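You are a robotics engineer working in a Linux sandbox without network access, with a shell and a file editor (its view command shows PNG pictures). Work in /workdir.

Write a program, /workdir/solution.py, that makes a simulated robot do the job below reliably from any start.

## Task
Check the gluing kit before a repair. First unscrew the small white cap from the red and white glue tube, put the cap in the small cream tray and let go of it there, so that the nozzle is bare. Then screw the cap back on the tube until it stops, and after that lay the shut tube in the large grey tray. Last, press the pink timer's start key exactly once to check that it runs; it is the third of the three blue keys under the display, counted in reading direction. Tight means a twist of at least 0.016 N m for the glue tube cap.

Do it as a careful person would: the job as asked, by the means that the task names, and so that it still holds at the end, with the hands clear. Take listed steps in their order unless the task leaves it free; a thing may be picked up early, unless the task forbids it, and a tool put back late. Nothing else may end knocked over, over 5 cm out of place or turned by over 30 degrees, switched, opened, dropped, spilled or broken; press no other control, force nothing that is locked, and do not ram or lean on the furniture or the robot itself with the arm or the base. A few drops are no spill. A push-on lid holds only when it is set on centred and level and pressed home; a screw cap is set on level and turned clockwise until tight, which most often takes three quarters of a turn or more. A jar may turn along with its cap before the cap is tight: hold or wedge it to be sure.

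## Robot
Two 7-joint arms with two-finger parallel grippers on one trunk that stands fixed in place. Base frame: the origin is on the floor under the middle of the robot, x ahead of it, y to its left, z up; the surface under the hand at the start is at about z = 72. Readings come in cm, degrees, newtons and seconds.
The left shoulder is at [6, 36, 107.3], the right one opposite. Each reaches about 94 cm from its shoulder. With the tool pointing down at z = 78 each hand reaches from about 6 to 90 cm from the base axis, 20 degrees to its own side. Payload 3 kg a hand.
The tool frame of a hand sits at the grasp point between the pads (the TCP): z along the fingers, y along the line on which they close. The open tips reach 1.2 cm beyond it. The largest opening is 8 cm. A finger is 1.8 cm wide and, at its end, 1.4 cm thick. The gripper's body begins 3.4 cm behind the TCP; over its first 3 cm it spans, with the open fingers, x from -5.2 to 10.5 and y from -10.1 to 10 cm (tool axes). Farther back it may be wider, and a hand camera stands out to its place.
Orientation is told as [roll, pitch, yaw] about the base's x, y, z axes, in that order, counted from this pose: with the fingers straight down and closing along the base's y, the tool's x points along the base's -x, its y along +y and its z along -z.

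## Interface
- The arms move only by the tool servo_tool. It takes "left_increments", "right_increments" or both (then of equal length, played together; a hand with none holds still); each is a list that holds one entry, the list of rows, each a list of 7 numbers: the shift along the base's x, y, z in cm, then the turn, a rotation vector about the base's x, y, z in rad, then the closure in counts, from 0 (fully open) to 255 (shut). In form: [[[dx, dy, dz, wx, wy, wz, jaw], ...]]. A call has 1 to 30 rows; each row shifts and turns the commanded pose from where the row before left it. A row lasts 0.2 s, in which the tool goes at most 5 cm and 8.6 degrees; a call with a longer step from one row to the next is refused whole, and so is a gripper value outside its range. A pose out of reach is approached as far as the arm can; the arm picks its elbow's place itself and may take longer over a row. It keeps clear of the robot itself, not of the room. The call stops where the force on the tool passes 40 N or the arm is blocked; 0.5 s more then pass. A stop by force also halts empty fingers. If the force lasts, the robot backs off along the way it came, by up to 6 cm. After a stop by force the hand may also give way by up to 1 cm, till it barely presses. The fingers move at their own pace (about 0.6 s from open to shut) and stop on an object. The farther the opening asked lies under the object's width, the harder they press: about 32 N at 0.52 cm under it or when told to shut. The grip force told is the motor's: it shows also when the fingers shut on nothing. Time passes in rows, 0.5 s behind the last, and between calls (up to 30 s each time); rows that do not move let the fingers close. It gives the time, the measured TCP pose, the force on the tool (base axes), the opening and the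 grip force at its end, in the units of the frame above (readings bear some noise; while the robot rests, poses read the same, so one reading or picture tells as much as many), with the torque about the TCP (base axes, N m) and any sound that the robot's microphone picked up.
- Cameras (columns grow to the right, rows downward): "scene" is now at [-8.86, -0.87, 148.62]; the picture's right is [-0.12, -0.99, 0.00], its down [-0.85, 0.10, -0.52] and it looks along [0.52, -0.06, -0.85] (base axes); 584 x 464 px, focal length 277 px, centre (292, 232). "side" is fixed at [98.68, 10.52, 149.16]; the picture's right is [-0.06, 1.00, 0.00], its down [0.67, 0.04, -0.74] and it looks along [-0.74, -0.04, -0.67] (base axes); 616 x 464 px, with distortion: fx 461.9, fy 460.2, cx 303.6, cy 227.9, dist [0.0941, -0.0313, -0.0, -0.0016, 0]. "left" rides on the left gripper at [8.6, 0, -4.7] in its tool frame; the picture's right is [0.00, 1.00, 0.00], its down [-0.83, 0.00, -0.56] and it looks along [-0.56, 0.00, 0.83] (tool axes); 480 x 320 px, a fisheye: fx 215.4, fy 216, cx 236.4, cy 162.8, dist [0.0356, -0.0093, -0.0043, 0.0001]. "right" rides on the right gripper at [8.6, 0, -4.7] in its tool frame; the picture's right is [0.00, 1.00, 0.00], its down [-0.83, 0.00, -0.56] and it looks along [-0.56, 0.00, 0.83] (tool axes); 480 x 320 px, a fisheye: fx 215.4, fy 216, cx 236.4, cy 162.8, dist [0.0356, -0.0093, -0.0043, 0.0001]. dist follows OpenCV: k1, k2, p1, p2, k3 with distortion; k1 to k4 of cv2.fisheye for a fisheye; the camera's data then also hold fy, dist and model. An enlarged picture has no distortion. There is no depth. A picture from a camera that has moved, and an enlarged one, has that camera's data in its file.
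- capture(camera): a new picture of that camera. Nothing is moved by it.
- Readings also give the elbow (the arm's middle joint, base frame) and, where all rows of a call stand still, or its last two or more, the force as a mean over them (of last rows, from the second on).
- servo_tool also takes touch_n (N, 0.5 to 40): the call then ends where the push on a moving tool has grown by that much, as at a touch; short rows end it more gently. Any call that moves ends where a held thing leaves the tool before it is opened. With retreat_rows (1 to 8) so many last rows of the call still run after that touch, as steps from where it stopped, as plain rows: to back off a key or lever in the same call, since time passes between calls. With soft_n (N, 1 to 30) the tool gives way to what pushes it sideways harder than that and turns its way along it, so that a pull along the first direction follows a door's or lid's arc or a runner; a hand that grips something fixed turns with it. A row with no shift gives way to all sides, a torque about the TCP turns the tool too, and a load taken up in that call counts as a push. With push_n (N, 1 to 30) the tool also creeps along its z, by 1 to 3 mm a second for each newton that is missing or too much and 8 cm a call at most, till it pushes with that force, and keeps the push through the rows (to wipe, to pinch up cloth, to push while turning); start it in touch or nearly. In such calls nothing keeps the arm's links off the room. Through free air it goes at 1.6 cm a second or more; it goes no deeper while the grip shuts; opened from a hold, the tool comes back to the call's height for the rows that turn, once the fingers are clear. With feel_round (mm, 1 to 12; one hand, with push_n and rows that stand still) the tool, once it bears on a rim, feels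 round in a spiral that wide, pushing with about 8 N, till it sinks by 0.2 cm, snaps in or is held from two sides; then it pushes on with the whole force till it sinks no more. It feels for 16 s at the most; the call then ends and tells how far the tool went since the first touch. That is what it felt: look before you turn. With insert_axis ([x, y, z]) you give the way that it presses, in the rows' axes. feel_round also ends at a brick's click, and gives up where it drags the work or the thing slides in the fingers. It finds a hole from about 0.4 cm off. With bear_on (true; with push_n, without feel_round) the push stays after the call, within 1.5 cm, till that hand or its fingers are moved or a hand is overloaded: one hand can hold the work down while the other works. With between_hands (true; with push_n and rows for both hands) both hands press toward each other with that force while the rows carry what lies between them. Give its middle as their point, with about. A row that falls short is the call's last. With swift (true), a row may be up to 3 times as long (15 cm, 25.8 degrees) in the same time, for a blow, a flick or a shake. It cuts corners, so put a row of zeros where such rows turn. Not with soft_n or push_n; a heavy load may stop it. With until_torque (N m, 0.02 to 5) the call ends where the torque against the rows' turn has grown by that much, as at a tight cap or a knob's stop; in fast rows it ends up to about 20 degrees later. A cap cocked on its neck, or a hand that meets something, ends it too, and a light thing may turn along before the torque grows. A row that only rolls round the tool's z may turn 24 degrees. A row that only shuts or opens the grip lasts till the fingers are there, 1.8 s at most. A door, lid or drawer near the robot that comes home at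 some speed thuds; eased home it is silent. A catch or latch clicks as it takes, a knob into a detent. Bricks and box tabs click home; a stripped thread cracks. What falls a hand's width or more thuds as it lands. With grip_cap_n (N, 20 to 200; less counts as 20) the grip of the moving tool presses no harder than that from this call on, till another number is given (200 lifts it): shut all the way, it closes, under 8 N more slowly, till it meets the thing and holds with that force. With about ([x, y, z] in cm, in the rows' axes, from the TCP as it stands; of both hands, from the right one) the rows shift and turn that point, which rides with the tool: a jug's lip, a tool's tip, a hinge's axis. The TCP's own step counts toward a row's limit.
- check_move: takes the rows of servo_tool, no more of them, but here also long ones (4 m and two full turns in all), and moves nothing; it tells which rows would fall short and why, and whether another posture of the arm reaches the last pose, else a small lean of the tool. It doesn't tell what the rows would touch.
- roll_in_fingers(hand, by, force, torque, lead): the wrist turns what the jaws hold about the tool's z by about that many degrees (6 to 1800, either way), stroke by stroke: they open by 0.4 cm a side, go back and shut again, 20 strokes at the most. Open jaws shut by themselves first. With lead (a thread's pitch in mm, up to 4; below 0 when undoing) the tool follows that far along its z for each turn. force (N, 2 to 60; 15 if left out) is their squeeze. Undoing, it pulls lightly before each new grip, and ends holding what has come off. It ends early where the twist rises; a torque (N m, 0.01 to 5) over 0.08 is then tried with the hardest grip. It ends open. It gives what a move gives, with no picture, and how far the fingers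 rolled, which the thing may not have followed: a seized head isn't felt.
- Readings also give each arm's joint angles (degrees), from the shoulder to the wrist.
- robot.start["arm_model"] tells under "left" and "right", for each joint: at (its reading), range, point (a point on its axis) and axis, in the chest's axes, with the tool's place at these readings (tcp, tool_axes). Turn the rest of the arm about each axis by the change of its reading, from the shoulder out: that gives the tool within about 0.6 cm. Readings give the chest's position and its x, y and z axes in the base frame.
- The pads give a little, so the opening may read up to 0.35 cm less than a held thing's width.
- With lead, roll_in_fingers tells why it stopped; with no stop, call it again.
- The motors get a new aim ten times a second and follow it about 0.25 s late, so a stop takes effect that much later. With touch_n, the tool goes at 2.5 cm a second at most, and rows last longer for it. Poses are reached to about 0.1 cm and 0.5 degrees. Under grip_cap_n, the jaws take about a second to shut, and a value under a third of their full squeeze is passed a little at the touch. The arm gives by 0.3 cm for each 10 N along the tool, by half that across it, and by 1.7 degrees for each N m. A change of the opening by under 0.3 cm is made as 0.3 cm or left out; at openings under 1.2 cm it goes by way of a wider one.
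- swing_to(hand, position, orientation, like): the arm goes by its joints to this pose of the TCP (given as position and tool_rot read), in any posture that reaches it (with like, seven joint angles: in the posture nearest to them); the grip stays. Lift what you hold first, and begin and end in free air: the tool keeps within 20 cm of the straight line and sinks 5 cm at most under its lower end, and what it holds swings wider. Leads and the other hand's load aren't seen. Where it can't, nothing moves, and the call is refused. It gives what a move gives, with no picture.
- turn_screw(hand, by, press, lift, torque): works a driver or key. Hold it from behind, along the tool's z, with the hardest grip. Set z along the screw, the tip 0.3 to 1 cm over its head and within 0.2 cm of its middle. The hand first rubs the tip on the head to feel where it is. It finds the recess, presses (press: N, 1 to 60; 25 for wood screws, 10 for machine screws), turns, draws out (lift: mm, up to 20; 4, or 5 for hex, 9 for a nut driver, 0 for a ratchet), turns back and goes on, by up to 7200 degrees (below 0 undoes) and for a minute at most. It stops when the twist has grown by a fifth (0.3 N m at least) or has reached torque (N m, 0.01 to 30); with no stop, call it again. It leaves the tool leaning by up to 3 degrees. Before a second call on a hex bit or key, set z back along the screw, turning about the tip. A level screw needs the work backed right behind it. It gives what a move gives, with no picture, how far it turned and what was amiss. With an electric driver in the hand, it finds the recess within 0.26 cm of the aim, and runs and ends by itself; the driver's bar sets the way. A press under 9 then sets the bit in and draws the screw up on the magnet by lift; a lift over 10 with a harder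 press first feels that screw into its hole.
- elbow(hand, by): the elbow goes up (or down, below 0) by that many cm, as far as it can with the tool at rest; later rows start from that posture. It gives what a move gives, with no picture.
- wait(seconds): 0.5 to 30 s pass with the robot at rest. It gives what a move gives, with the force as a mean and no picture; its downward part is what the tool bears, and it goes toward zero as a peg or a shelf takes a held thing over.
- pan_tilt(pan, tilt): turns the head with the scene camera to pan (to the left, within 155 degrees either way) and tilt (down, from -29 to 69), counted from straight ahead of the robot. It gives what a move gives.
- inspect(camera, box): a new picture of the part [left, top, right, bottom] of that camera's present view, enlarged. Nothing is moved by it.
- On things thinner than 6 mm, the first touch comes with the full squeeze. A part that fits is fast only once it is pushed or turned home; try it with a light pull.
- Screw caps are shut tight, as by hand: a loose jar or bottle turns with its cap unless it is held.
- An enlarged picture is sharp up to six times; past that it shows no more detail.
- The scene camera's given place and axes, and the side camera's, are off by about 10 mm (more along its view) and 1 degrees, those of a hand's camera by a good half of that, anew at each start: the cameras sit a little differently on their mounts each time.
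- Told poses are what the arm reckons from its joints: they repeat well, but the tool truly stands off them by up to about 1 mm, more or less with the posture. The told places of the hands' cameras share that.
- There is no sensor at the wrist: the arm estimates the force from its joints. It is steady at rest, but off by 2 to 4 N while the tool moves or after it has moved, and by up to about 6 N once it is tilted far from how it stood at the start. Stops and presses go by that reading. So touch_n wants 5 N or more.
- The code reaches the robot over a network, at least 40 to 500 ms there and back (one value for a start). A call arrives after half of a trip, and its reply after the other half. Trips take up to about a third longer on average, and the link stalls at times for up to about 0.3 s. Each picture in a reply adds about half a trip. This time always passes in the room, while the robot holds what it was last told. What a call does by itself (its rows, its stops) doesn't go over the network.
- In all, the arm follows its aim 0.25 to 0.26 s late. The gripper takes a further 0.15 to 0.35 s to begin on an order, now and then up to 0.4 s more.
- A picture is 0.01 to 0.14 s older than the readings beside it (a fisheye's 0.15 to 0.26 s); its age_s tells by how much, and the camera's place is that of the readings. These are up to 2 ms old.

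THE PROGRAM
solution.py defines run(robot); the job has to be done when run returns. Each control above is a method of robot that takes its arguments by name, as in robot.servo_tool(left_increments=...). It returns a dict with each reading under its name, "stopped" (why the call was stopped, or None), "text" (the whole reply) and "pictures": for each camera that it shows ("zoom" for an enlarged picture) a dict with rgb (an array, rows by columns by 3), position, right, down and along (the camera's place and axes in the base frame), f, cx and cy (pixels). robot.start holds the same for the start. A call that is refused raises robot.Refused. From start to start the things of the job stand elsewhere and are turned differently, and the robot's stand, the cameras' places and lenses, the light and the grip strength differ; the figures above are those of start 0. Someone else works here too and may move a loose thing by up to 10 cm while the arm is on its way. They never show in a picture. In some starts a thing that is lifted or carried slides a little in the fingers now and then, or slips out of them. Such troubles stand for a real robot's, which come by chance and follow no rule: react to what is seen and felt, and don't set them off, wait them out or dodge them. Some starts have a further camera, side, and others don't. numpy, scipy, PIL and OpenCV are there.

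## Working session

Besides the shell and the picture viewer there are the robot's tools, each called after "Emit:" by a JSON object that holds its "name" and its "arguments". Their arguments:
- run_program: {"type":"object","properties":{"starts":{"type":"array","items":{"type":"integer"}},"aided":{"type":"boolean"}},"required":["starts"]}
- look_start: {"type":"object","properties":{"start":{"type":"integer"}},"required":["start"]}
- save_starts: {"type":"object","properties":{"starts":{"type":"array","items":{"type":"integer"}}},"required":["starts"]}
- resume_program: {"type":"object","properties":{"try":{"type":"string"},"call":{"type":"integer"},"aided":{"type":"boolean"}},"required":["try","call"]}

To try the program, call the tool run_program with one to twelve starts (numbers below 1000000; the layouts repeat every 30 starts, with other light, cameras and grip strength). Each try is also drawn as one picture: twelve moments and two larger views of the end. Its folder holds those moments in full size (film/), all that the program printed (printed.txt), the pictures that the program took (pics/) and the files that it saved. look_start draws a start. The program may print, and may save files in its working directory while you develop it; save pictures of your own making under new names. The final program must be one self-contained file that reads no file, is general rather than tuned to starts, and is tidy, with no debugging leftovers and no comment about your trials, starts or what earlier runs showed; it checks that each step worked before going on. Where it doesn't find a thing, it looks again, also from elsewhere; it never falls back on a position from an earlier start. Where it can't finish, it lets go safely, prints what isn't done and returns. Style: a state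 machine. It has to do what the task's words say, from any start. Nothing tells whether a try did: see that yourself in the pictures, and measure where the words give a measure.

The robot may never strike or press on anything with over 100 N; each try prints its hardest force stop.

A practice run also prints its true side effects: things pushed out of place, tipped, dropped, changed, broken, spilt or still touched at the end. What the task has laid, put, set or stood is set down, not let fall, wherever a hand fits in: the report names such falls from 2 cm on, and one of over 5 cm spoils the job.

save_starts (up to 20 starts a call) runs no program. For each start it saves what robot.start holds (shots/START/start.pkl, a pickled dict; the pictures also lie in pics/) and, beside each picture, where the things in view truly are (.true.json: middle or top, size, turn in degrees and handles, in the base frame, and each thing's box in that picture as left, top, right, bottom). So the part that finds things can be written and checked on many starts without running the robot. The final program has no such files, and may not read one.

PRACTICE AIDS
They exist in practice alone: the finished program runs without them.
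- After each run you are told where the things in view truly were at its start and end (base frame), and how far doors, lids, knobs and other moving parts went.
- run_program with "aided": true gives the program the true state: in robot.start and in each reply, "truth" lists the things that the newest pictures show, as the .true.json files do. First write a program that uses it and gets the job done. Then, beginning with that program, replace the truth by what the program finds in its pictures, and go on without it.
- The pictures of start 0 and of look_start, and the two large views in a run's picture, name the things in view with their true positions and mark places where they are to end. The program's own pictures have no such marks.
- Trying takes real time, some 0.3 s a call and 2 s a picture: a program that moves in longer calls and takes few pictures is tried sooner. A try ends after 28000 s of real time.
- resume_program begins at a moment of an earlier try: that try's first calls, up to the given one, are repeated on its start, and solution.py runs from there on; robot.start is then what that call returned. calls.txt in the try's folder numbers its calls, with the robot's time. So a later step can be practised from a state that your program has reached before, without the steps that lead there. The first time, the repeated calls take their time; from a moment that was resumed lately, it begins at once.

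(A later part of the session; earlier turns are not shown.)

```bash
cd /workdir; cat src/f_job*
```

```text
# ------------------------------------------------------------------- the job
# The right hand holds the tube upright; the left hand works the cap from above.

WORKSPACE = np.array([55.0, -5.0, TABLE]), (30, 50)     # its middle and its half size
PARKED = {LEFT: (np.array([42.0, 40.0, 100.0]), 0, 0),
          RIGHT: (np.array([42.0, -32.0, 104.0]), 40, 0)}
HOLD_HEIGHT = 89.0
OVER_TUBE = 99.5            # the left hand passes over the held tube at this height
TUBE_GRASP = np.array([0.45, 0, -3.0])      # where the tool takes the tube, in the tube's frame
CAP_GRASP = 1.7             # how far over its mouth the tool takes an upright cap
UPRIGHT_IN_HAND = pose(CAP_GRASP * Z, frame(-Z, X))
CAP_WIDTHS, TUBE_WIDTHS = (0.55, 1.6), (1.5, 2.7)
OVER_NECK = 0.52            # the mouth's height with the nozzle in the cap, clear of the neck
THREAD_TOP = -0.28          # its height when the cap sits on the start of the thread
PITCH = 0.2
WRIST_RANGE = -195, 105
FREE_TURN = 450             # so far a cap can be screwed on before it may come to its stop
TIGHT = 0.07                # the twist in N m to which the cap is tightened
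OBSTACLES = (CREAM_TRAY, 11, 8, 2.2), (GREY_TRAY, 26, 18, 5.3), (TIMER, 8, 8, 4.7)
FINGER_CORNER = np.array([-0.89, 1.4, TIP])
GIVE = 0.06                 # how far both arms together give for each newton between them


class State(Enum):
    SURVEY = auto()
    FETCH_TUBE = auto()
    UNSCREW = auto()
    STOW_CAP = auto()
    FETCH_CAP = auto()
    SEAT_CAP = auto()
    TIGHTEN = auto()
    LAY_TUBE = auto()
    PRESS_START = auto()
    DONE = auto()


class Cap(Enum):
    SHUT = auto()           # on the tube, to be unscrewed
    UPRIGHT = auto()        # held along the fingers
    CROSSWISE = auto()      # held by its sides, across the fingers
    AWKWARD = auto()        # held so that it must be put down and taken anew
    LOOSE = auto()          # in the tray, or wherever it fell
    ON_NECK = auto()
    TIGHT = auto()


def between_pads(held):
    """A thing's pose in the tool frame once the closing fingers have centred it."""
    axis = held[:3, 2] * (1, 0.001, 1)
    return pose(held[:3, 3] * (1, 0, 1), frame(axis, np.cross(axis, Y)))


def tilted_to(placed, axis, pivot):
    """A move of the world about a pivot that brings the z axis of a pose onto an axis."""
    hinge = unit(np.cross(placed[:3, 2], axis))
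    return pose(pivot, turn(hinge, angle_between(placed[:3, 2], axis))) @ pose(-pivot)


def depth_inside(placed, length, width, points):
    """How far points lie inside a rectangle on the table; below 0 for those outside."""
    over = abs(carry(inverse(placed), points)[..., :2]) - (length / 2, width / 2)
    return -np.linalg.norm(np.maximum(over, 0), axis=-1) - np.minimum(over.max(axis=-1), 0)


class Job:
    def __init__(self, robot):
        self.rig = Rig(robot)
        self.random = np.random.default_rng(0)      # to vary the viewpoint of a second look
        self.where = {}                 # the last known pose of each thing
        self.scene_error = np.zeros(3)  # what must be added to places that the scene camera gives
        self.hold = None                # where the right hand holds the tube up
        self.tube_in_hand = None        # its pose in the right tool's frame, while it is held
        self.tube_origin = None         # the spot where it was picked up, and the hand's yaw
        self.cap_in_hand = None         # its pose in the left tool's frame
        self.cap = Cap.SHUT
        self.cap_spot = None            # where a loose cap was let go
        self.cap_laid_anew = False      # it was put down so that it can be taken by its sides
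        self.turned = 0                 # how far the cap has been screwed on
        self.surveyed = self.cap_stowed = self.tube_laid = self.key_pressed = False

    # ---- the state machine

    def next_state(self):
        if not self.surveyed:
            return State.SURVEY
        if self.tube_laid:
            return State.DONE if self.key_pressed else State.PRESS_START
        if self.tube_in_hand is None:
            return State.FETCH_TUBE
        if self.cap in (Cap.UPRIGHT, Cap.CROSSWISE):
            return State.SEAT_CAP if self.cap_stowed else State.STOW_CAP
        return {Cap.SHUT: State.UNSCREW, Cap.AWKWARD: State.STOW_CAP, Cap.LOOSE: State.FETCH_CAP,
                Cap.ON_NECK: State.TIGHTEN, Cap.TIGHT: State.LAY_TUBE}[self.cap]

    def run(self):
        visits = Counter()
        while (state := self.next_state()) is not State.DONE and visits[state] < 8:
            visits[state] += 1
            print(f"{self.rig.reading['clock']:.0f} s: {state.name}")
            try:
                getattr(self, state.name.lower())()
            except Setback as setback:
                print(f"  {setback}")
                self.note(setback)
        self.finish()

    def note(self, setback):
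        """Keep track of where a thing that slipped has gone."""
        if not isinstance(setback, Slipped):
            return
        rig = self.rig
        place = rig.tool(setback.hand)[:3, 3]
        if setback.hand == RIGHT:
            self.tube_in_hand = None
            self.where.pop(TUBE.name, None)
            if self.cap is Cap.ON_NECK and not self.turned:
                self.cap, self.cap_spot = Cap.LOOSE, np.r_[place[:2], TABLE]
        elif self.cap not in (Cap.SHUT, Cap.TIGHT):
            over_neck = np.linalg.norm(place[:2] - rig.tool(RIGHT)[:2, 3]) < 3
            self.cap = Cap.ON_NECK if over_neck else Cap.LOOSE
            self.cap_spot = np.r_[place[:2], TABLE]
        rig.call("wait", seconds=1.5)

    def finish(self):
        """Set down whatever is still held, clear the hands and say what is left undone."""
        undone = [step for step, done in (
            ("putting the cap in the cream tray", self.cap_stowed),
            ("screwing the cap back on", self.cap is Cap.TIGHT),
            ("laying the shut tube in the grey tray", self.tube_laid),
            ("pressing the timer's start key", self.key_pressed)) if not done]
        for step in (self.free_left_hand, self.free_right_hand, self.park_left, self.park_right):
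            try:
                step()
            except Setback as setback:
                print(f"  {setback}")
                self.note(setback)
        print("Not done: " + "; ".join(undone) if undone else "The job is done.")

    def free_left_hand(self):
        if self.cap in (Cap.UPRIGHT, Cap.CROSSWISE, Cap.AWKWARD):
            self.stow_cap()

    def free_right_hand(self):
        if self.tube_in_hand is not None:
            self.right_hand_down()
            self.set_tube_down(*self.tube_origin)

    # ---- getting the arms in and out of each other's way

    def leaning(self, hand):
        return yaw_and_lean(self.rig.aim[hand])[1] < -30

    def clear_left(self):
        """Bring the left hand up over the tube's height, fingers down."""
        rig = self.rig
        if rig.least_gap[LEFT] and self.cap in (Cap.SHUT, Cap.ON_NECK, Cap.TIGHT):
            rig.open(LEFT, 2.4)
        if self.leaning(LEFT):
            rig.rise(LEFT, OVER_TUBE - 2)
            away = np.r_[self.hold[0], self.hold[1] + 14, OVER_TUBE]
            rig.move({LEFT: rig.route(LEFT, (away, -100, -90), (away, -110, 0))})
        rig.rise(LEFT, OVER_TUBE)

    def park_left(self):
        self.clear_left()
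        position, yaw, lean = PARKED[LEFT]
        if self.hold is not None:
            position = np.r_[self.hold[0], position[1:]]
        self.rig.go(LEFT, position, yaw, lean)

    def right_hand_down(self):
        """Bring the right hand back from its sideways hold, fingers down."""
        if self.leaning(RIGHT):
            self.park_left()
            way = self.rig.route(RIGHT, (self.hold, 100, -90), (self.hold, 110, 0))
            self.rig.move({RIGHT: way})
        self.rig.rise(RIGHT, HOLD_HEIGHT)

    def park_right(self):
        self.right_hand_down()
        self.rig.go(RIGHT, *PARKED[RIGHT])

    def make_room(self, spot):
        """Take the right hand away from a spot where the left hand has to work."""
        rig = self.rig
        if self.tube_in_hand is None:
            return self.park_right()
        if not self.leaning(RIGHT):
            self.hold_tube_up()
        if rig.aim[RIGHT][1, 3] > spot[1] - 16:
            if rig.aim[LEFT][1, 3] < rig.aim[RIGHT][1, 3] + 15:
                rig.rise(LEFT, OVER_TUBE - 2)
            way = max(self.hold[1] - spot[1] + 17, 0)
            rig.go(RIGHT, self.hold + (-min(way / 5, 6), -way, 0), 100 - min(way / 2, 20), -90)

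    # ---- finding things

    def spot_in(self, view, thing, centre, half_size, least=0.45):
        """The pose of a thing that a view shows round a point, or None."""
        for score, placed in search(view, thing, centre, half_size)[:3]:
            placed, share = settle(view, thing, placed)
            if min(score, share) > least:
                return placed
        return None

    def look_for(self, camera, thing, centre, half_size, least=0.45):
        reach = half_size + 0.5 * thing.radius
        view = self.rig.look(camera, centre + patch([-reach, reach], [-reach, reach], [0]))
        return self.spot_in(view, thing, centre, half_size, least)

    def find_on_table(self, thing, view=None):
        """Find a thing anywhere: with the scene camera, else with the hands' cameras."""
        view = view or self.rig.look("scene", WORKSPACE[0] + patch([-26, 26], [-48, 48], [0]))
        for camera in ("scene", "whole scene", RIGHT, LEFT):
            if camera != "scene":
                view = self.rig.look(camera.split()[-1])
            placed = self.spot_in(view, thing, *WORKSPACE, least=0.35)
            if placed is not None:
                if camera not in HANDS:
                    placed = pose(self.scene_error) @ placed
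                self.where[thing.name] = placed
                return placed
        self.where.pop(thing.name, None)
        raise Setback(f"the {thing.name} is not to be seen")

    def approach(self, hand, thing, hover):
        """Bring a hand over a thing, which may have been moved; hover(pose) gives the place."""
        for _ in range(4):
            if thing.name not in self.where:
                self.rig.rise(hand, 96)
                self.find_on_table(thing)
            spot, yaw = thing.spot(self.where[thing.name])
            self.rig.go(hand, *hover(self.where[thing.name]), still=1)
            placed = self.look_for(hand, thing, spot, 6)
            if placed is None:
                placed = self.spot_in(self.rig.look(hand), thing, spot, 16)
            if placed is None:
                del self.where[thing.name]
                continue
            self.where[thing.name] = placed
            new_spot, new_yaw = thing.spot(placed)
            turned = wrap(new_yaw - yaw, -thing.period / 2, thing.period)
            if np.linalg.norm(new_spot - spot) < 4 and abs(turned) < 25:
                return placed
        raise Setback(f"the {thing.name} was not found from near by")

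    def confirm(self, hand, thing, points):
        """Measure a thing once more from close by, just before touching it."""
        view = self.rig.look(hand, carry(self.where[thing.name], points))
        placed, share = settle(view, thing, self.where[thing.name])
        if share < 0.45:
            raise Setback(f"the {thing.name} is no longer where it was")
        self.where[thing.name] = placed
        return placed

    def survey(self):
        rig = self.rig
        sway = self.random.uniform(-6, 6, 3) * (1, 1, 0.4)
        if rig.reading["clock"] > 10:
            rig.call("pan_tilt", pan=float(2 * sway[0] - 5), tilt=float(55 + sway[1]))
            rig.look("scene")
        else:
            sway *= 0
        rig.move({hand: rig.route(hand, (position + sway, yaw, lean))
                  for hand, (position, yaw, lean) in PARKED.items()})
        rig.calibrate()
        view = rig.look("scene", WORKSPACE[0] + patch([-26, 26], [-48, 48], [0]))
        self.scene_error = np.zeros(3)
        seen = GREY_TRAY.spot(self.find_on_table(GREY_TRAY, view))[0]
        placed = self.look_for(RIGHT, GREY_TRAY, seen, 9, least=0.35)
        if placed is None:
            raise Setback("the hand's camera does not show the grey tray")
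        self.where[GREY_TRAY.name], self.scene_error = placed, GREY_TRAY.spot(placed)[0] - seen
        for thing in (TUBE, CREAM_TRAY, TIMER):
            self.find_on_table(thing, view)
        spot = TUBE.spot(self.where[TUBE.name])[0]
        self.hold = np.array([np.clip(spot[0] + 10, 44, 66), 6, HOLD_HEIGHT])
        self.surveyed = True

    # ---- things that lie near a wall

    def distances_to_walls(self, points):
        """How far points are from the trays' walls and the timer, where these rise above them."""
        distances = np.full(len(points), 9.0)
        for thing, length, width, height in OBSTACLES:
            if thing.name in self.where:
                on_table = self.where[thing.name] @ inverse(thing.rest)
                depth = depth_inside(on_table, length, width, points)
                apart = -depth if thing is TIMER else abs(depth - 0.25) - 0.25
                low = points[:, 2] < TABLE + height
                distances[low] = np.minimum(distances, apart)[low]
        return distances

    def clearance(self, tool, opening):
        """How far a hand at a pose stays from the trays' walls and from the timer."""
        side = opening / 2
        across_fingers = np.outer([-1, 1], side + np.array([0, 0.7, 1.45])).ravel()
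        return self.distances_to_walls(carry(tool, np.vstack([
            patch([-0.9, 0, 0.9], across_fingers, [TIP, -0.5]),
            patch([-1, 1], [-side - 2.7, side + 2.7], [-2]),
            patch([-2, 0, 2], np.linspace(-10, 10, 21), [-3.9]),
            patch(np.linspace(3, 10.5, 8), [-2, 0, 2], [-3.9])]))).min()

    def way_from_walls(self, points):
        """The direction along the table in which some points get clear of the walls best."""
        def crowding(way):
            path = np.vstack([points * (1, 1, 0) + length * way for length in (1, 2, 3, 4)])
            return (1 / (1 + self.distances_to_walls(path).clip(0))).sum()

        return min(map(heading, range(0, 360, 30)), key=crowding)

    def drag(self, hand, by, position, yaw, lean=0.0):
        """Press the shut fingers on what they meet near a position, and draw it along."""
        rig = self.rig
        rig.rise(hand, position[2] + 2.5)
        rig.open(hand, 0)
        rig.go(hand, position + 2.5 * Z, yaw, lean)
        touched = rig.go(hand, position + 0.5 * Z, yaw, lean, step=0.5, still=2, touch_n=8)
        if touched or rig.lower_until_borne(hand, 1.5):
            pressed = pose(-0.1 * Z) @ rig.aim[hand]
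            rig.move({hand: [pressed, pose(by) @ pressed]}, step=0.6)
        rig.shift(hand, 4 * Z, step=2)

    # ---- the tube

    def tube_grasp(self, tube, over=0.0):
        """Position, yaw and lean of the right tool for taking a tube that lies so."""
< truncated lines 329-676 >
...y a cap that hangs on the nozzle, with the fingers closing across its lean."""
        rig = self.rig
        position, yaw = carry(cap, Z) + 0.6 * Z, wrap(yaw_of(cap[:3, 2]), -130, 180)
        rig.go(LEFT, position + 3.5 * Z, yaw)
        self.grip_cap(pose(position, pointing_down(yaw)))
        self.cap_in_hand = between_pads(inverse(rig.tool(LEFT)) @ cap)
        self.cap = Cap.UPRIGHT if angle_between(cap[:3, 2], Z) < 20 else Cap.AWKWARD
        rig.shift(LEFT, 3 * Z, step=1.2)

    def start_thread(self, tube):
        """Turn the cap about the tube's axis, and check that the thread has taken it."""
        rig = self.rig
        angles = np.arange(8, rig.wrist(LEFT) - WRIST_RANGE[0], 8)
        on_tube = inverse(tube) @ rig.aim[LEFT]
        rig.move({LEFT: [tube @ nudge((0, 0, -PITCH * angle / 360, 0, 0, -angle)) @ on_tube
                         for angle in angles]}, still=2)
        if not self.cap_is_caught():
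            self.cap = Cap.UPRIGHT
            rig.move({LEFT: [rig.aim[LEFT] @ nudge((0, 0, -3.2))]}, step=1.2)
            raise Setback("the thread did not take the cap")
        self.turned = max(angles, default=8)
        rig.open(LEFT, 2.3)
        height = THREAD_TOP - PITCH * self.turned / 360 + CAP_GRASP
        rig.move({LEFT: [self.over_tube(tube, height, yaw_and_lean(rig.aim[LEFT])[0])]})

    def tighten(self):
        rig = self.rig
        if not rig.least_gap[LEFT]:
            self.retake_cap_on_neck()
        if not self.turned:
            self.start_thread(self.where[TUBE.name])
            self.fresh_grip(WRIST_RANGE[1] + 5 - rig.wrist(LEFT))
            angle = min(FREE_TURN - self.turned, rig.wrist(LEFT) - WRIST_RANGE[0])
            self.turned += angle
            rig.spin(LEFT, -angle, PITCH, swing=12)
        for _ in range(4):
            rolled, stopped = rig.roll(LEFT, 240, TIGHT, PITCH)
            self.turned += rolled
            if stopped and rolled < 20:
                break
        else:
            self.cap = Cap.SHUT
            raise Setback("the cap turns without coming to a stop")
        print(f"  the cap is at its stop after {self.turned:.0f} degrees")
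        rig.open(LEFT, 2.4)
        self.check_cap_home()

    def check_cap_home(self):
        rig = self.rig
        rig.move({LEFT: [rig.aim[LEFT] @ nudge((0, 0, -4.2))]}, step=1.5)
        yaw = wrap(yaw_and_lean(rig.aim[LEFT])[0], -260)
        tube, views, _ = self.sight_tube(self.measure_grip(), gripped_tube_shape, (-80 - yaw, 90))
        cap, share = refine(views, cap_shape, tube @ pose(CAP_HOME * Z), (0.06, 0.06, 0.2, 4, 4))
        height = carry(inverse(tube), cap[:3, 3])[2]
        if share < 0.25 or height > CAP_HOME + 0.22 or angle_between(cap[:3, 2], tube[:3, 2]) > 6:
            self.cap = Cap.SHUT
            raise Setback("the cap does not sit home on the tube")
        self.cap = Cap.TIGHT

    # ---- the cap off the tube

    def stow_cap(self):
        rig = self.rig
        standing = self.cap is Cap.UPRIGHT

        def hover(tray, height=11.0):
            spot, yaw = CREAM_TRAY.spot(tray)
            yaw = wrap(yaw + (120 if standing else 90), -110, 180)
            return spot + height * Z + (height > 9) * heading(yaw), yaw, 0

        if self.leaning(LEFT):
            self.clear_left()
        for _ in range(3):
            tray = self.where.get(CREAM_TRAY.name)
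            spot = CREAM_TRAY.spot(self.find_on_table(CREAM_TRAY) if tray is None else tray)[0]
            self.make_room(spot)
            rig.rise(LEFT, TABLE + 11)
            tray = self.approach(LEFT, CREAM_TRAY, hover)
            if np.linalg.norm(CREAM_TRAY.spot(tray)[0] - spot) < 4:
                break
        spot, yaw, _ = hover(tray, 0.3)
        spot += (within_reach(LEFT, spot) - spot).clip(-0.9, 0.9)
        goal = pose(spot, pointing_down(yaw))
        if standing:
            self.measure_held_cap(rig.look(LEFT, ball(rig.tool(LEFT)[:3, 3], 2.3)))
            cap = goal @ self.cap_in_hand
            if angle_between(cap[:3, 2], Z) > 4:
                goal = tilted_to(cap, Z, spot) @ goal
            goal = pose(spot - carry(goal, self.cap_in_hand[:3, 3])) @ goal
        else:
            goal = pose((TIP + 0.05) * Z) @ goal
        rig.move({LEFT: rig.route(LEFT, (goal[:3, 3] + 4 * Z, yaw, 0))[:-1] + [pose(3 * Z) @ goal]})
        if rig.move({LEFT: [pose(0.6 * Z) @ goal]}, step=0.5, still=2, touch_n=8):
            rig.rise(LEFT, TABLE + 11)
            raise Setback("something is in the way over the cream tray")
        if not rig.lower_until_borne(LEFT, 1.2):
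            raise Setback("the cap did not meet the floor of the tray")
        rig.shift(LEFT, 0.08 * Z)
        released = rig.tool(LEFT) @ self.cap_in_hand
        rig.open(LEFT, rig.gap(LEFT) + 1.2)
        self.cap, self.cap_spot = Cap.LOOSE, np.r_[spot[:2], TABLE]
        self.cap_laid_anew = not standing
        rig.shift(LEFT, 3.5 * Z, step=1.2)
        _, cap = self.find_cap((STANDING_CAP if standing else LYING_CAP, released))
        tray = self.look_for(LEFT, CREAM_TRAY, self.cap_spot, 4, least=0.33)
        self.where[CREAM_TRAY.name] = self.where[CREAM_TRAY.name] if tray is None else tray
        if depth_inside(self.where[CREAM_TRAY.name], 10, 7, carry(cap, 1.2 * Z)) < 0:
            raise Setback("the cap is not inside the cream tray")
        self.cap_stowed = True
        print("  the cap rests in the cream tray")

    def view_cap(self, spot):
        """Two views of the table round a spot, from the left hand."""
        rig, views = self.rig, []
        yaw = easy_yaw(LEFT, spot, yaw_and_lean(rig.aim[LEFT])[0])
        rig.go(LEFT, spot + 8.5 * Z, yaw, still=1)
        for angle in (0, -60):
            if angle:
                rig.spin(LEFT, angle, still=1)
            views.append(rig.look(LEFT, ball(spot + 1.2 * Z, 4)))
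        return views

    def cap_guesses(self, view, centre, half_size):
        """What might be the cap in a view, as (thing, pose), the likeliest first."""
        matches = [(score + (0.06 if thing is STANDING_CAP else 0), thing, placed)
                   for thing in (LYING_CAP, STANDING_CAP)
                   for score, placed in search(view, thing, centre, half_size)]
        return [match[1:] for match in sorted(matches, key=lambda match: -match[0])]

    def examine_for_cap(self, spot, guess=None):
        """The cap as (thing, pose) if it is near a spot; a doubtful match gets a second look."""
        def fitted(thing, placed):
            placed, share = refine(views, cap_shape, placed, thing.spread)
            return share, thing, placed

        for sure in (0.55, 0.45):
            views = self.view_cap(spot)
            fits = [fitted(*guess)] if guess else []
            if not guess or fits[0][0] < sure:
                guesses = [some for view in views for some in self.cap_guesses(view, spot, 3.5)[:3]]
                guesses += [(thing, placed @ nudge((0, 0, CAP_LENGTH, 180)))
                            for thing, placed in guesses if thing is LYING_CAP]
                fits += [fitted(*some) for some in guesses]
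            share, *guess = max(fits, key=lambda some: some[0], default=(0,))
            if share > sure:
                return guess
            if share < 0.34:
                break
            spot = guess[0].spot(guess[1])[0]
        return None

    def find_cap(self, expected=None):
        """Find the loose cap, first where it was let go and then ever farther from there."""
        rig, examined = self.rig, []
        found = expected and self.examine_for_cap(self.cap_spot, expected)
        for offset in ((0, 0), (-2, 20), (-2, -20), (18, 0), (-18, 0), (16, 20), (16, -20)):
            if found:
                break
            centre = self.cap_spot + (*offset, 0)
            self.make_room(centre - 6 * Y)
            rig.rise(LEFT, TABLE + 18)
            lookout = within_reach(LEFT, centre + (2, 0, 21))
            rig.go(LEFT, lookout, self.random.uniform(-25, 25), still=1)
            view = rig.look(LEFT, centre + patch([-14, 14], [-14, 14], [0]))
            enough = len(examined) + (3 if examined else 6)
            for thing, placed in self.cap_guesses(view, centre, 14):
                spot = thing.spot(placed)[0]
                new = all(np.linalg.norm(spot - other) > 2.5 for other in examined)
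                near = np.linalg.norm(spot[:2] - SHOULDER[LEFT]) < LEANING_REACH
                if new and near and spot[0] < max(self.hold[0] + 15, self.cap_spot[0] + 5):
                    examined.append(spot)
                    self.make_room(spot)
                    rig.go(LEFT, spot + 12 * Z, 10)
                    found = self.examine_for_cap(spot, (thing, placed))
                if found or len(examined) == enough:
                    break
        if not found:
            raise Setback("the cap is not to be seen")
        self.where["cap"] = found
        self.cap_spot = found[0].spot(found[1])[0]
        return found

    def grasp_for_lying(self, cap):
        """The best way to take a lying cap: its hold, the tool's pose and the opening."""
        along, easiest, options = yaw_of(cap[:3, 2]), easiest_yaw(LEFT, cap[:3, 3]), []
        grips = ((Cap.CROSSWISE, 0, 0.9, 2.2), (Cap.AWKWARD, 180, 0.9, 2.2),
                 (Cap.AWKWARD, 90, 1.56, 4.2), (Cap.AWKWARD, 270, 1.56, 4.2))
        for hold, yaw, height, opening in grips[:1] if self.cap_laid_anew else grips:
            for skew, dx, dy in product((0, -15, 15), (0, -0.3, 0.3, -0.55, 0.55),
                                        (0, -0.25, 0.25)):
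                axes = pointing_down(along + yaw + skew)
                tool = pose(carry(cap, height * Z) + axes @ (dx, dy, -0.65), axes)
                tool[2, 3] = max(tool[2, 3], TABLE + TIP + 0.08)
                leant = stretched(LEFT, tool)
                strain = max(abs(wrap(along + yaw + skew - easiest)) - 150, 0)
                merit = (min(self.clearance(leant, opening), 0.4) - 1.5 * abs(leant[2, 1])
                         - 0.02 * strain - 0.002 * abs(skew) - 0.1 * (abs(dx) + abs(dy))
                         - 0.12 * (hold is Cap.AWKWARD))
                options.append((merit, hold, tool, opening))
        return max(options, key=lambda option: option[0])[1:]

    def grasp_for_standing(self, cap):
        yaw = yaw_and_lean(self.rig.aim[LEFT])[0]
        tools = [pose(carry(cap, CAP_GRASP * Z), pointing_down(yaw + by)) for by in (0, 60, -60)]
        return Cap.UPRIGHT, max(tools, key=lambda tool: min(self.clearance(tool, 2.4), 1)), 2.4

    def drag_cap_clear(self, cap):
        """Draw a lying cap away from the walls, and find it again."""
        way = self.way_from_walls(carry(cap, np.outer([0, 1, 2], Z)))
        crest, options = carry(cap, 0.6 * Z) + (0.6 + TIP) * Z, []
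        for yaw, dx, dy in product(range(0, 180, 15), np.linspace(-0.6, 0.6, 5), (0, -0.8, 0.8)):
            offset = pointing_down(yaw) @ (dx, dy, 0)
            tool = stretched(LEFT, pose(crest + offset, pointing_down(yaw)))
            merit = min(self.clearance(tool, 0), 0.25) - 0.05 * offset @ way
            options.append((merit, crest + offset, yaw))
        _, position, yaw = max(options, key=lambda option: option[0])
        self.drag(LEFT, 2.5 * way, position, easy_yaw(LEFT, position, yaw, 180))
        self.rig.opening[LEFT], self.cap_spot = 2.6, self.cap_spot + 1.5 * way
        self.find_cap((LYING_CAP, pose(1.5 * way) @ cap))

    def pick_cap_up(self, cap, hold, goal, opening):
        """Take the loose cap; tells whether the fingers have it."""
        rig, position = self.rig, goal[:3, 3]
        yaw = easy_yaw(LEFT, position, yaw_and_lean(goal)[0])
        rig.opening[LEFT] = opening
        way = rig.route(LEFT, (position + 6 * Z, yaw, 0), (position + 3.2 * Z, yaw, 0))
        rig.move({LEFT: way}, still=1)
        view = rig.look(LEFT, ball(carry(cap, 1.5 * Z), 2.4))
        if refine([view], cap_shape, cap, (0.1, 0.1, 0.1, 2, 2))[1] < 0.3:
            raise Setback("the cap is no longer where it was")
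        if rig.go(LEFT, position, yaw, step=0.5, touch_n=8):
            rig.shift(LEFT, 0.2 * Z)
        if not rig.grasp(LEFT, *((2.4, 3.7) if opening > 3 else CAP_WIDTHS)):
            rig.open(LEFT, opening)
            return False
        self.cap, self.cap_in_hand = hold, between_pads(inverse(rig.tool(LEFT)) @ cap)
        self.cap_laid_anew = False
        rig.shift(LEFT, 4 * Z, step=1.5)
        return True

    def fetch_cap(self):
        rig = self.rig
        if "cap" not in self.where:
            if self.leaning(LEFT) or rig.aim[LEFT][2, 3] > HOLD_HEIGHT:
                self.clear_left()
            rig.opening[LEFT] = 2.6
            self.find_cap()
        thing, cap = self.where.pop("cap")
        if thing is STANDING_CAP:
            if not self.pick_cap_up(cap, *self.grasp_for_standing(cap)):
                raise Setback("the fingers missed the cap")
            return
        hold, goal, opening = self.grasp_for_lying(cap)
        crowded = self.clearance(stretched(LEFT, goal), opening) < 0.1
        if crowded or not self.pick_cap_up(cap, hold, goal, opening):
            self.drag_cap_clear(cap)
            raise Setback("the fingers could not get round the cap where it lay")

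    # ---- the timer

    def finger_over(self, timer, height):
        """The left tool's pose with one corner of its shut fingers over the start key."""
        axes = pointing_down(yaw_of(timer[:3, 1]) - 90, -10) @ turn(X, 7)
        key = carry(timer, START_KEY + (0.1, 0.05, 0))
        return pose(key + height * Z - axes @ FINGER_CORNER, axes)

    def press_start(self):
        rig = self.rig

        def hover(timer):
            key = carry(timer, START_KEY)
            return key + (1, 0, 14), easy_yaw(LEFT, key, yaw_of(timer[:3, 1]) - 90), 0

        if rig.aim[RIGHT][1, 3] > -10:
            self.park_right()
        rig.opening[LEFT] = 0
        timer = self.approach(LEFT, TIMER, hover)
        short_of_key = pose(-1.5 * heading(hover(timer)[1])) @ self.finger_over(timer, 3.2)
        rig.move({LEFT: [short_of_key]}, still=1)
        timer = self.confirm(LEFT, TIMER, patch([-1.5, 5], [-4.5, 4.5], [0]))
        rig.move({LEFT: [self.finger_over(timer, height) for height in (2, 0.4)]}, step=1, still=2)
        unloaded, clicks = rig.force(LEFT)[2], rig.clicks
        try:
            for height in np.arange(-0.2, -1.1, -0.15):
                rig.move({LEFT: [self.finger_over(timer, height)]}, step=0.3, still=2)
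                if rig.clicks > clicks or rig.force(LEFT)[2] > unloaded + 18:
                    break
            rig.move({LEFT: [self.finger_over(timer, height - 0.3)]}, still=2)
        finally:
            self.key_pressed = rig.clicks > clicks
            rig.shift(LEFT, 4 * Z, step=1.5)
        if not self.key_pressed:
            raise Setback("the start key did not click")
        print("  the start key clicked")


def run(robot):
    Job(robot).run()
```

```bash
cd /workdir; sed -n 325,680p src/f_job.py
```

```text
    # ---- the tube

    def tube_grasp(self, tube, over=0.0):
        """Position, yaw and lean of the right tool for taking a tube that lies so."""
        position = carry(tube, TUBE_GRASP * Z) + TUBE_GRASP[0] * Z
        position[2] = max(position[2], TABLE + TIP + 0.2) + over
        yaw = easy_yaw(RIGHT, position, yaw_of(tube[:3, 2]))
        return position, yaw, float(np.clip(angle_between(tube[:3, 2], Z) - 90, -12, 25))

    def fetch_tube(self):
        rig = self.rig
        self.right_hand_down()
        if rig.aim[LEFT][1, 3] < PARKED[LEFT][0][1] - 8:
            self.park_left()
        rig.opening[RIGHT] = 5.0
        tube = self.approach(RIGHT, TUBE, lambda tube: self.tube_grasp(tube, 14))
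        rig.go(RIGHT, *self.tube_grasp(tube, 4.5), still=1)
        tube = self.confirm(RIGHT, TUBE, patch([0], [-3, 3], [-13, 3]))
        rig.go(RIGHT, *self.tube_grasp(tube, 2.5))
        if rig.go(RIGHT, *self.tube_grasp(tube), step=0.5, touch_n=9):
            rig.shift(RIGHT, 0.25 * Z)
        too_high = rig.aim[RIGHT][2, 3] > self.tube_grasp(tube)[0][2] + 1.0
        if too_high or not rig.grasp(RIGHT, *TUBE_WIDTHS):
            rig.open(RIGHT, 5)
            self.drag_tube_clear(tube)
            raise Setback("the fingers did not get round the tube")
        self.tube_origin = np.r_[rig.aim[RIGHT][:2, 3], TABLE], self.tube_grasp(tube)[1]
        self.tube_in_hand = between_pads(inverse(rig.tool(RIGHT)) @ tube)
        rig.shift(RIGHT, 7 * Z, step=2)

    def drag_tube_clear(self, tube):
        way = self.way_from_walls(carry(tube, np.outer(np.linspace(-TUBE_LENGTH, 2, 8), Z)))
        crest = carry(tube, -3.8 * Z) + (0.85 + TIP) * Z + 0.8 * way
        self.drag(RIGHT, 3.5 * way, crest, *self.tube_grasp(tube)[1:])

    def measure_grip(self):
        """See in the right hand's camera how the tube now sits in the fingers."""
        view = self.rig.look(RIGHT, carry(self.rig.tool(RIGHT) @ self.tube_in_hand,
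                                          patch([0], [-2, 2], [-TUBE_LENGTH, 1])))
        about_pads = nudge((0, 0, TUBE_GRASP[2]))
        pads = view.tool @ self.tube_in_hand @ about_pads
        for spread in ((0.25, 0.05, 0.3, 1, 3, 3), (0.6, 0.1, 1.0, 2, 10, 10)):
            step, shares = fit(lambda step: [(view, gripped_tube_shape, inverse(view.eye) @ pads
                                              @ nudge(step) @ inverse(about_pads))], spread)
            if shares[0] > 0.42:
                self.tube_in_hand = inverse(view.tool) @ pads @ nudge(step) @ inverse(about_pads)
                return view
        raise Setback("the tube does not sit in the fingers as it should")

    def hold_tube_up(self):
        """Hold the tube upright at the working place."""
        rig = self.rig
        stops = [(self.hold, 100, -90)]
        if self.leaning(RIGHT):
            if np.linalg.norm(rig.aim[RIGHT][:3, 3] - self.hold) > 3:
                self.clear_left()
        else:
            rig.rise(RIGHT, HOLD_HEIGHT - 6)
            stops.insert(0, (self.hold, 110, 0))
        if np.linalg.norm(rig.aim[RIGHT][:3, 3] - self.hold) > 3 or len(stops) > 1:
            rig.move({RIGHT: rig.route(RIGHT, *stops)}, still=1)
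        view = self.measure_grip()
        tube = view.tool @ self.tube_in_hand
        if angle_between(tube[:3, 2], Z) > 2.5:
            righted = tilted_to(tube, Z, view.tool[:3, 3]) @ rig.aim[RIGHT]
            rig.move({RIGHT: [righted]}, swing=4, still=1)
            view = self.measure_grip()
        return view

    def over_tube(self, tube, height, yaw):
        """The left tool's pose on the axis of the tube."""
        return pose(carry(tube, height * Z), frame(-tube[:3, 2], -heading(yaw)))

    def bring_left_over(self, tube, height, yaw):
        rig, goal = self.rig, self.over_tube(tube, height, yaw)
        way = [goal]
        if np.linalg.norm(rig.aim[LEFT][:2, 3] - goal[:2, 3]) > 2:
            rig.rise(LEFT, goal[2, 3] - 1)
        rig.move({LEFT: rig.route(LEFT, (goal[:3, 3], yaw, 0))[:-1] + way}, still=1)

    def sight_tube(self, from_below, top_shape, spins):
        """The held tube's pose, from the right hand's view and from left views between spins."""
        rig, guess = self.rig, from_below.tool @ self.tube_in_hand
        views, ends = [], carry(guess, np.r_[ball(1.2 * Z, 1.8), ball(-11 * Z, 1.5)])
        for angle in spins:
            if angle:
                rig.spin(LEFT, angle, still=1)
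            views.append(rig.look(LEFT, ends))

        def scene(step):
            tube, right_eye = guess @ nudge(step[:6]), pose(step[6:]) @ from_below.eye
            return ([(view, shape, inverse(view.eye) @ tube)
                     for shape in (top_shape, gripped_tube_shape) for view in views]
                    + [(from_below, gripped_tube_shape, inverse(right_eye) @ tube)])

        step, shares = fit(scene, (0.25, 0.15, 0.25, 1, 1.5, 3, 0.12, 0.12, 0.12))
        if shares[len(views):].mean() < 0.28:
            raise Setback("the left hand's camera does not show the tube")
        return guess @ nudge(step[:6]), views, shares[:len(views)].mean()

    def set_tube_down(self, spot, yaw):
        """Lay the tube down with the hand over a spot, and let go of it."""
        rig = self.rig
        rig.go(RIGHT, spot + 11 * Z, yaw, -5)
        slope = angle_between(self.tube_in_hand[:3, 2], -Z) - 90
        lean = float(np.clip(-5 - slope, -9, 9))
        underside = carry(pose(axes=pointing_down(yaw, lean)) @ self.tube_in_hand,
                          [(0, 0, -1.2), (0, 0, -TUBE_LENGTH)])[:, 2] - (1.2, 0.1)
        height = max(0.6 - underside.min(), 2.2)
        if rig.go(RIGHT, spot + height * Z, yaw, lean, step=0.5, touch_n=8):
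            if rig.aim[RIGHT][2, 3] > TABLE + height + 1.2:
                rig.rise(RIGHT, HOLD_HEIGHT)
                raise Setback("something is in the way of the tube")
            rig.shift(RIGHT, 0.2 * Z)
        rig.open(RIGHT, 4.6)
        self.where[TUBE.name], self.tube_in_hand = rig.tool(RIGHT) @ self.tube_in_hand, None
        rig.shift(RIGHT, 5 * Z, step=1.7)

    def seems_unmoved(self, thing, placed):
        """Check what the scene camera can see of a thing past the arm."""
        seen = pose(-self.scene_error) @ placed
        view = self.rig.look("scene", ball(seen[:3, 3], 1.25 * thing.radius))
        fitted, share = refine([view], thing.shape, seen, (0.5, 0.5, 0.2, 1, 1, 2))
        return share > 0.24 and np.linalg.norm(fitted[:2, 3] - seen[:2, 3]) < 1.2

    def lay_tube(self):
        rig = self.rig
        self.right_hand_down()
        last_spot = np.zeros(3)
        for _ in range(4):
            if GREY_TRAY.name not in self.where:
                rig.rise(RIGHT, HOLD_HEIGHT)
                rig.go(RIGHT, self.hold + (0, 4, 4), 110)
                self.find_on_table(GREY_TRAY)
            tray = self.where.pop(GREY_TRAY.name)
            spot, yaw = GREY_TRAY.spot(tray)
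            yaw = easy_yaw(RIGHT, spot, yaw, 180)
            middle = spot + 1.8 * heading(yaw)
            way = rig.route(RIGHT, (middle + 16 * Z, yaw, -5), (middle + 11 * Z, yaw, -5))
            rig.move({RIGHT: way}, still=1)
            if np.linalg.norm(spot - last_spot) < 1.5 or self.seems_unmoved(GREY_TRAY, tray):
                break
            last_spot = spot
        else:
            raise Setback("the grey tray does not stay in one place")
        self.measure_grip()
        self.set_tube_down(middle, yaw)
        rig.go(RIGHT, middle + 21 * Z, yaw, still=1)
        view = rig.look(RIGHT, spot + patch([-15, 15], [-15, 15], [0]))
        tube, seen = (self.spot_in(view, thing, spot, 8, 0.3) for thing in (TUBE, GREY_TRAY))
        if tube is None:
            raise Setback("the tube is not to be seen in the grey tray")
        tray = self.where[GREY_TRAY.name] = tray if seen is None else seen
        if depth_inside(tray, 26, 18, carry(tube, [2.5 * Z, -TUBE_LENGTH * Z])).min() < 0:
            raise Setback("the tube does not lie inside the grey tray")
        self.tube_laid = True

    # ---- the cap on the tube

    def grip_cap(self, goal):
        """Come down over the upright cap to a pose of the left tool, and shut the fingers."""
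        rig = self.rig
        rig.move({LEFT: [goal @ pose(-back * Z) for back in (3, 1.2, 0)]}, step=1.2, still=1)
        if not rig.grasp(LEFT, *CAP_WIDTHS):
            rig.open(LEFT, 2.4)
            raise Setback("the fingers missed the cap")

    def fresh_grip(self, angle):
        """Let the cap go, roll the wrist by whole sixths of a turn, and take the cap again."""
        self.rig.open(LEFT, 2.3)
        self.rig.spin(LEFT, 60 * int(angle / 60))
        if not self.rig.grasp(LEFT, *CAP_WIDTHS):
            raise Slipped(LEFT)

    def cap_is_caught(self):
        """Pull lightly at the cap: the other hand feels it if the thread holds."""
        rig, rest, pulls = self.rig, self.rig.aim[LEFT], []
        for lift in (0.25, 0.55):
            rig.move({LEFT: [rest @ nudge((0, 0, -lift))]}, still=2)
            pulls.append(rig.force(RIGHT)[2] - rig.tool(LEFT)[2, 3] / GIVE)
        caught = pulls[1] - pulls[0] > -2
        if caught:
            rig.move({LEFT: [rest @ nudge((0, 0, -0.05))]})
        return caught

    def unscrew(self):
        rig = self.rig
        self.clear_left()
        rig.opening[LEFT] = 2.4
        from_below = self.hold_tube_up()
        self.bring_left_over(from_below.tool @ self.tube_in_hand, 5.2, 10)
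        tube, _, share = self.sight_tube(from_below, tight_cap_shape, (0, -90, -90))
        if share < 0.25:
            raise Setback("the cap is not to be seen on the tube")
        on_flats = wrap(yaw_of(tube[:3, 0]) - 90, -205, 60)
        self.grip_cap(self.over_tube(tube, CAP_HOME + CAP_GRASP, on_flats))
        for stroke in range(6):
            if stroke:
                self.fresh_grip(WRIST_RANGE[0] + 15 - rig.wrist(LEFT))
            rig.spin(LEFT, min(240, WRIST_RANGE[1] - rig.wrist(LEFT)), PITCH, swing=15, still=2)
            if stroke >= 2 and not self.cap_is_caught():
                break
        else:
            raise Setback("the cap does not come off")
        self.cap, self.turned = Cap.UPRIGHT, 0
        self.cap_in_hand = UPRIGHT_IN_HAND
        rig.move({LEFT: [rig.aim[LEFT] @ nudge((0, 0, -3.4))]}, step=1.2)
        rig.spin(LEFT, 10 - wrap(yaw_and_lean(rig.aim[LEFT])[0], -150), still=1)
        view = rig.look(LEFT, np.r_[ball(carry(tube, -Z), 1.6), ball(rig.tool(LEFT)[:3, 3], 2.3)])
        self.measure_held_cap(view)
        if refine([view], nozzle_shape, tube, (0.12, 0.12, 0.15, 1, 1))[1] < 0.25:
            raise Setback("the bare nozzle is not to be seen")
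        print("  the cap is off and the nozzle is bare")

    def measure_held_cap(self, view):
        """See in a view of the left hand how the cap sits in its fingers."""
        about_pads = nudge((0, 0, 0.7))
        pads = view.tool @ self.cap_in_hand @ about_pads
        fits = [fit(lambda step: [(view, cap_shape, inverse(view.eye) @ pads @ nudge(step)
                                   @ inverse(about_pads))], spread)
                for spread in ((0.12, 0.03, 0.15, 1, 3), (0.35, 0.05, 0.4, 2, 10))]
        step, shares = fits[1] if fits[1][1] > fits[0][1] + 0.1 else fits[0]
        if shares[0] < 0.33:
            raise Setback("the cap does not sit in the fingers as it should")
        self.cap_in_hand = inverse(view.tool) @ pads @ nudge(step) @ inverse(about_pads)

    def show_cap(self, tube):
        """Hold the cap out beside the tube; gives the right view and the left tool's pose."""
        rig = self.rig
        yaw, lean = (10, 0) if self.cap is Cap.UPRIGHT else (-100, -90)
        mouth = carry(tube, 3.4 * Z) + rig.tool(RIGHT)[:3, :3] @ (0, 7.5, 3.5)
        beside = mouth - pointing_down(yaw, lean) @ self.cap_in_hand[:3, 3]
        way = rig.route(LEFT, (rig.aim[LEFT][:3, 3], yaw, lean), (beside, yaw, lean))
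        rig.move({LEFT: way}, still=1)
        self.measure_held_cap(rig.look(LEFT, ball(mouth + 1.5 * Z, 2.5)))
        if self.cap is Cap.CROSSWISE and self.cap_in_hand[2, 2] > np.sin(np.radians(16)):
            self.cap = Cap.AWKWARD
            raise Setback("the cap has turned in the fingers")
        return rig.look(RIGHT, ball(mouth + 1.5 * Z, 2.5)), rig.tool(LEFT)

    def sight_cap_and_neck(self, guess, from_below, shown, showing):
        """The poses of the tube and of the cap held over it, from close views of both hands."""
        rig = self.rig
        cap = rig.tool(LEFT) @ self.cap_in_hand
        near = np.r_[ball(carry(guess, -Z), 1.6), ball(cap[:3, 3], 1.2)]
        left = rig.look(LEFT, np.r_[near, ball(carry(cap, CAP_LENGTH * Z), 0.8)])
        right = rig.look(RIGHT, near)
        top_shape = nozzle_shape if self.cap is Cap.UPRIGHT else gripped_tube_shape
        shoulder = carry(inverse(cap) @ guess, -1.1 * Z)[2]

        def scene(step):
            tube, held = guess @ nudge(step[:6]), self.cap_in_hand @ nudge(step[9:])
            offset = pose(step[6:9])        # between what the two arms reckon
            entries = [(left, top_shape, tube),
                       (shown, cap_shape, offset @ showing @ held),
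                       (left, past_shoulder(cap_shape, shoulder), left.tool @ held),
                       (right, past_shoulder(mouth_shape, shoulder), offset @ left.tool @ held),
                       (left, gripped_tube_shape, tube),
                       (right, gripped_tube_shape, offset @ tube),
                       (from_below, gripped_tube_shape, offset @ tube)]
            return [(view, shape, inverse(view.eye) @ placed) for view, shape, placed in entries]

        step, shares = fit(scene, (0.12, 0.12, 0.15, 0.6, 0.8, 2, 0.1, 0.1, 0.1,
                                   0.12, 0.04, 0.12, 1, 2))
        if min(shares[0], shares[1], max(shares[2:4])) < 0.25:
            raise Setback("the bare nozzle and the cap's mouth are not to be seen")
        self.cap_in_hand = self.cap_in_hand @ nudge(step[9:])
        return guess @ nudge(step[:6]), left.tool @ self.cap_in_hand

    def seat_cap(self):
        rig = self.rig
        if not self.leaning(LEFT) and np.linalg.norm(rig.aim[LEFT][:2, 3] - self.hold[:2]) > 3:
            rig.rise(LEFT, TABLE + 9)
            side, yaw = (0, 10) if self.cap is Cap.UPRIGHT else (14, -110)
            rig.go(LEFT, np.r_[self.hold[:2] + (0, side), OVER_TUBE], yaw)
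        from_below = self.hold_tube_up()
        tube = from_below.tool @ self.tube_in_hand
        shown = self.show_cap(tube)
        if self.cap is Cap.UPRIGHT:
            self.bring_left_over(tube, 3.0 + self.cap_in_hand[2, 3], 10)
            tube = self.sight_tube(from_below, nozzle_shape, (-90, 90))[0]
        for _ in range(2):
            cap, goal = rig.aim[LEFT] @ self.cap_in_hand, rig.aim[LEFT]
            if angle_between(cap[:3, 2], tube[:3, 2]) > 3:
                goal = tilted_to(cap, tube[:3, 2], cap[:3, 3]) @ goal
            rig.move({LEFT: [pose(carry(tube, 3 * Z) - cap[:3, 3]) @ goal]}, step=2, still=1)
            tube, cap = self.sight_cap_and_neck(tube, from_below, *shown)
            if angle_between(cap[:3, 2], tube[:3, 2]) < 3.5:
                break
        self.where[TUBE.name] = tube
        self.press_over_neck(tube, pose(tube[:3, 3] - cap[:3, 3] + rig.lag(LEFT)) @ rig.aim[LEFT])
        self.cap = Cap.ON_NECK
        if angle_between(rig.aim[LEFT][:3, 2], -tube[:3, 2]) > 9:
            rig.open(LEFT, 2.6)
            rig.move({LEFT: [rig.aim[LEFT] @ nudge((0, 0, -5))]}, step=1.5)

    def press_over_neck(self, tube, aligned):
        """Lower the cap over the nozzle and the neck, down to the start of the thread."""
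        rig, aside = self.rig, np.zeros(3)

        def push_at(*places, step=0.35):
            """Lead the mouth through places in the tube's frame; gives the push at the last."""
            way = [pose(tube[:3, :3] @ place) @ aligned for place in places]
            rig.move({LEFT: way}, step=step, still=2)
            return (rig.lag(LEFT)[2] / GIVE - rig.force(RIGHT)[2]) / 2

        def sinks(top, bottom, spacing, taps):
            """Tap along a spiral till the cap goes down freely; it will not slide under load."""
            nonlocal aside
            centre, way = aside, []
            for tap in range(taps):
                aside = centre + spacing * tap ** 0.5 * heading(137.5 * tap)
                if push_at(*way, aside + top * Z, aside + bottom * Z) < unloaded + 2.2:
                    return True
                way = [aside + top * Z]
            return False

        unloaded = push_at(2.4 * Z, 1.3 * Z, step=0.6)
        if sinks(1.3, OVER_NECK, 0.12, 8) and sinks(OVER_NECK, THREAD_TOP + 0.14, 0.033, 36):
            for height in THREAD_TOP - np.arange(0.1, 0.5, 0.1):
                if push_at(aside + height * Z) > unloaded + 1.3:
                    return
        push_at(aside + 3 * Z, step=1.2)
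        raise Setback("the cap does not find the thread")

    def retake_cap_on_neck(self):
        """Take the cap, which sits on the neck, from above."""
        rig = self.rig
        self.clear_left()
        rig.opening[LEFT] = 2.6
        from_below = self.hold_tube_up()
        self.bring_left_over(from_below.tool @ self.tube_in_hand, 5.8, -80)
        tube, views, _ = self.sight_tube(from_below, gripped_tube_shape, (0, 90))
        level = refine(views, cap_shape, tube @ nudge((0, 0, THREAD_TOP)), (0.06, 0.06, 0.25, 5, 5))
        askew = [refine(views, cap_shape, tube @ nudge((0, 0, 1.8, *lean * heading(way)))
                        @ nudge((0, 0, -1.3)), (0.15, 0.15, 0.3, 8, 8))
                 for lean in (10, 28) for way in range(0, 360, 60) if level[1] < 0.5]
        cap, share = max([level, *askew], key=lambda fitted: fitted[1])
        if share < 0.28:
            self.cap, self.cap_spot = Cap.LOOSE, np.r_[self.hold[:2], TABLE]
            raise Setback("the cap is no longer on the neck")
        height = carry(inverse(tube), cap[:3, 3])[2]
        if height > 0 or angle_between(cap[:3, 2], tube[:3, 2]) > 10:
            self.lift_cap_off(cap)
            raise Setback("the cap did not sit straight on the thread")
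        self.grip_cap(self.over_tube(tube, height + CAP_GRASP, 10))
        self.where[TUBE.name], self.cap_in_hand = tube, UPRIGHT_IN_HAND
        if not self.turned:
            rig.move({LEFT: [rig.aim[LEFT] @ nudge((0, 0, 0.12))]}, still=2)

    def lift_cap_off(self, cap):
        """Take away a cap that hangs on the nozzle, with the fingers closing across its lean."""
        rig = self.rig
        position, yaw = carry(cap, Z) + 0.6 * Z, wrap(yaw_of(cap[:3, 2]), -130, 180)
        rig.go(LEFT, position + 3.5 * Z, yaw)
        self.grip_cap(pose(position, pointing_down(yaw)))
```

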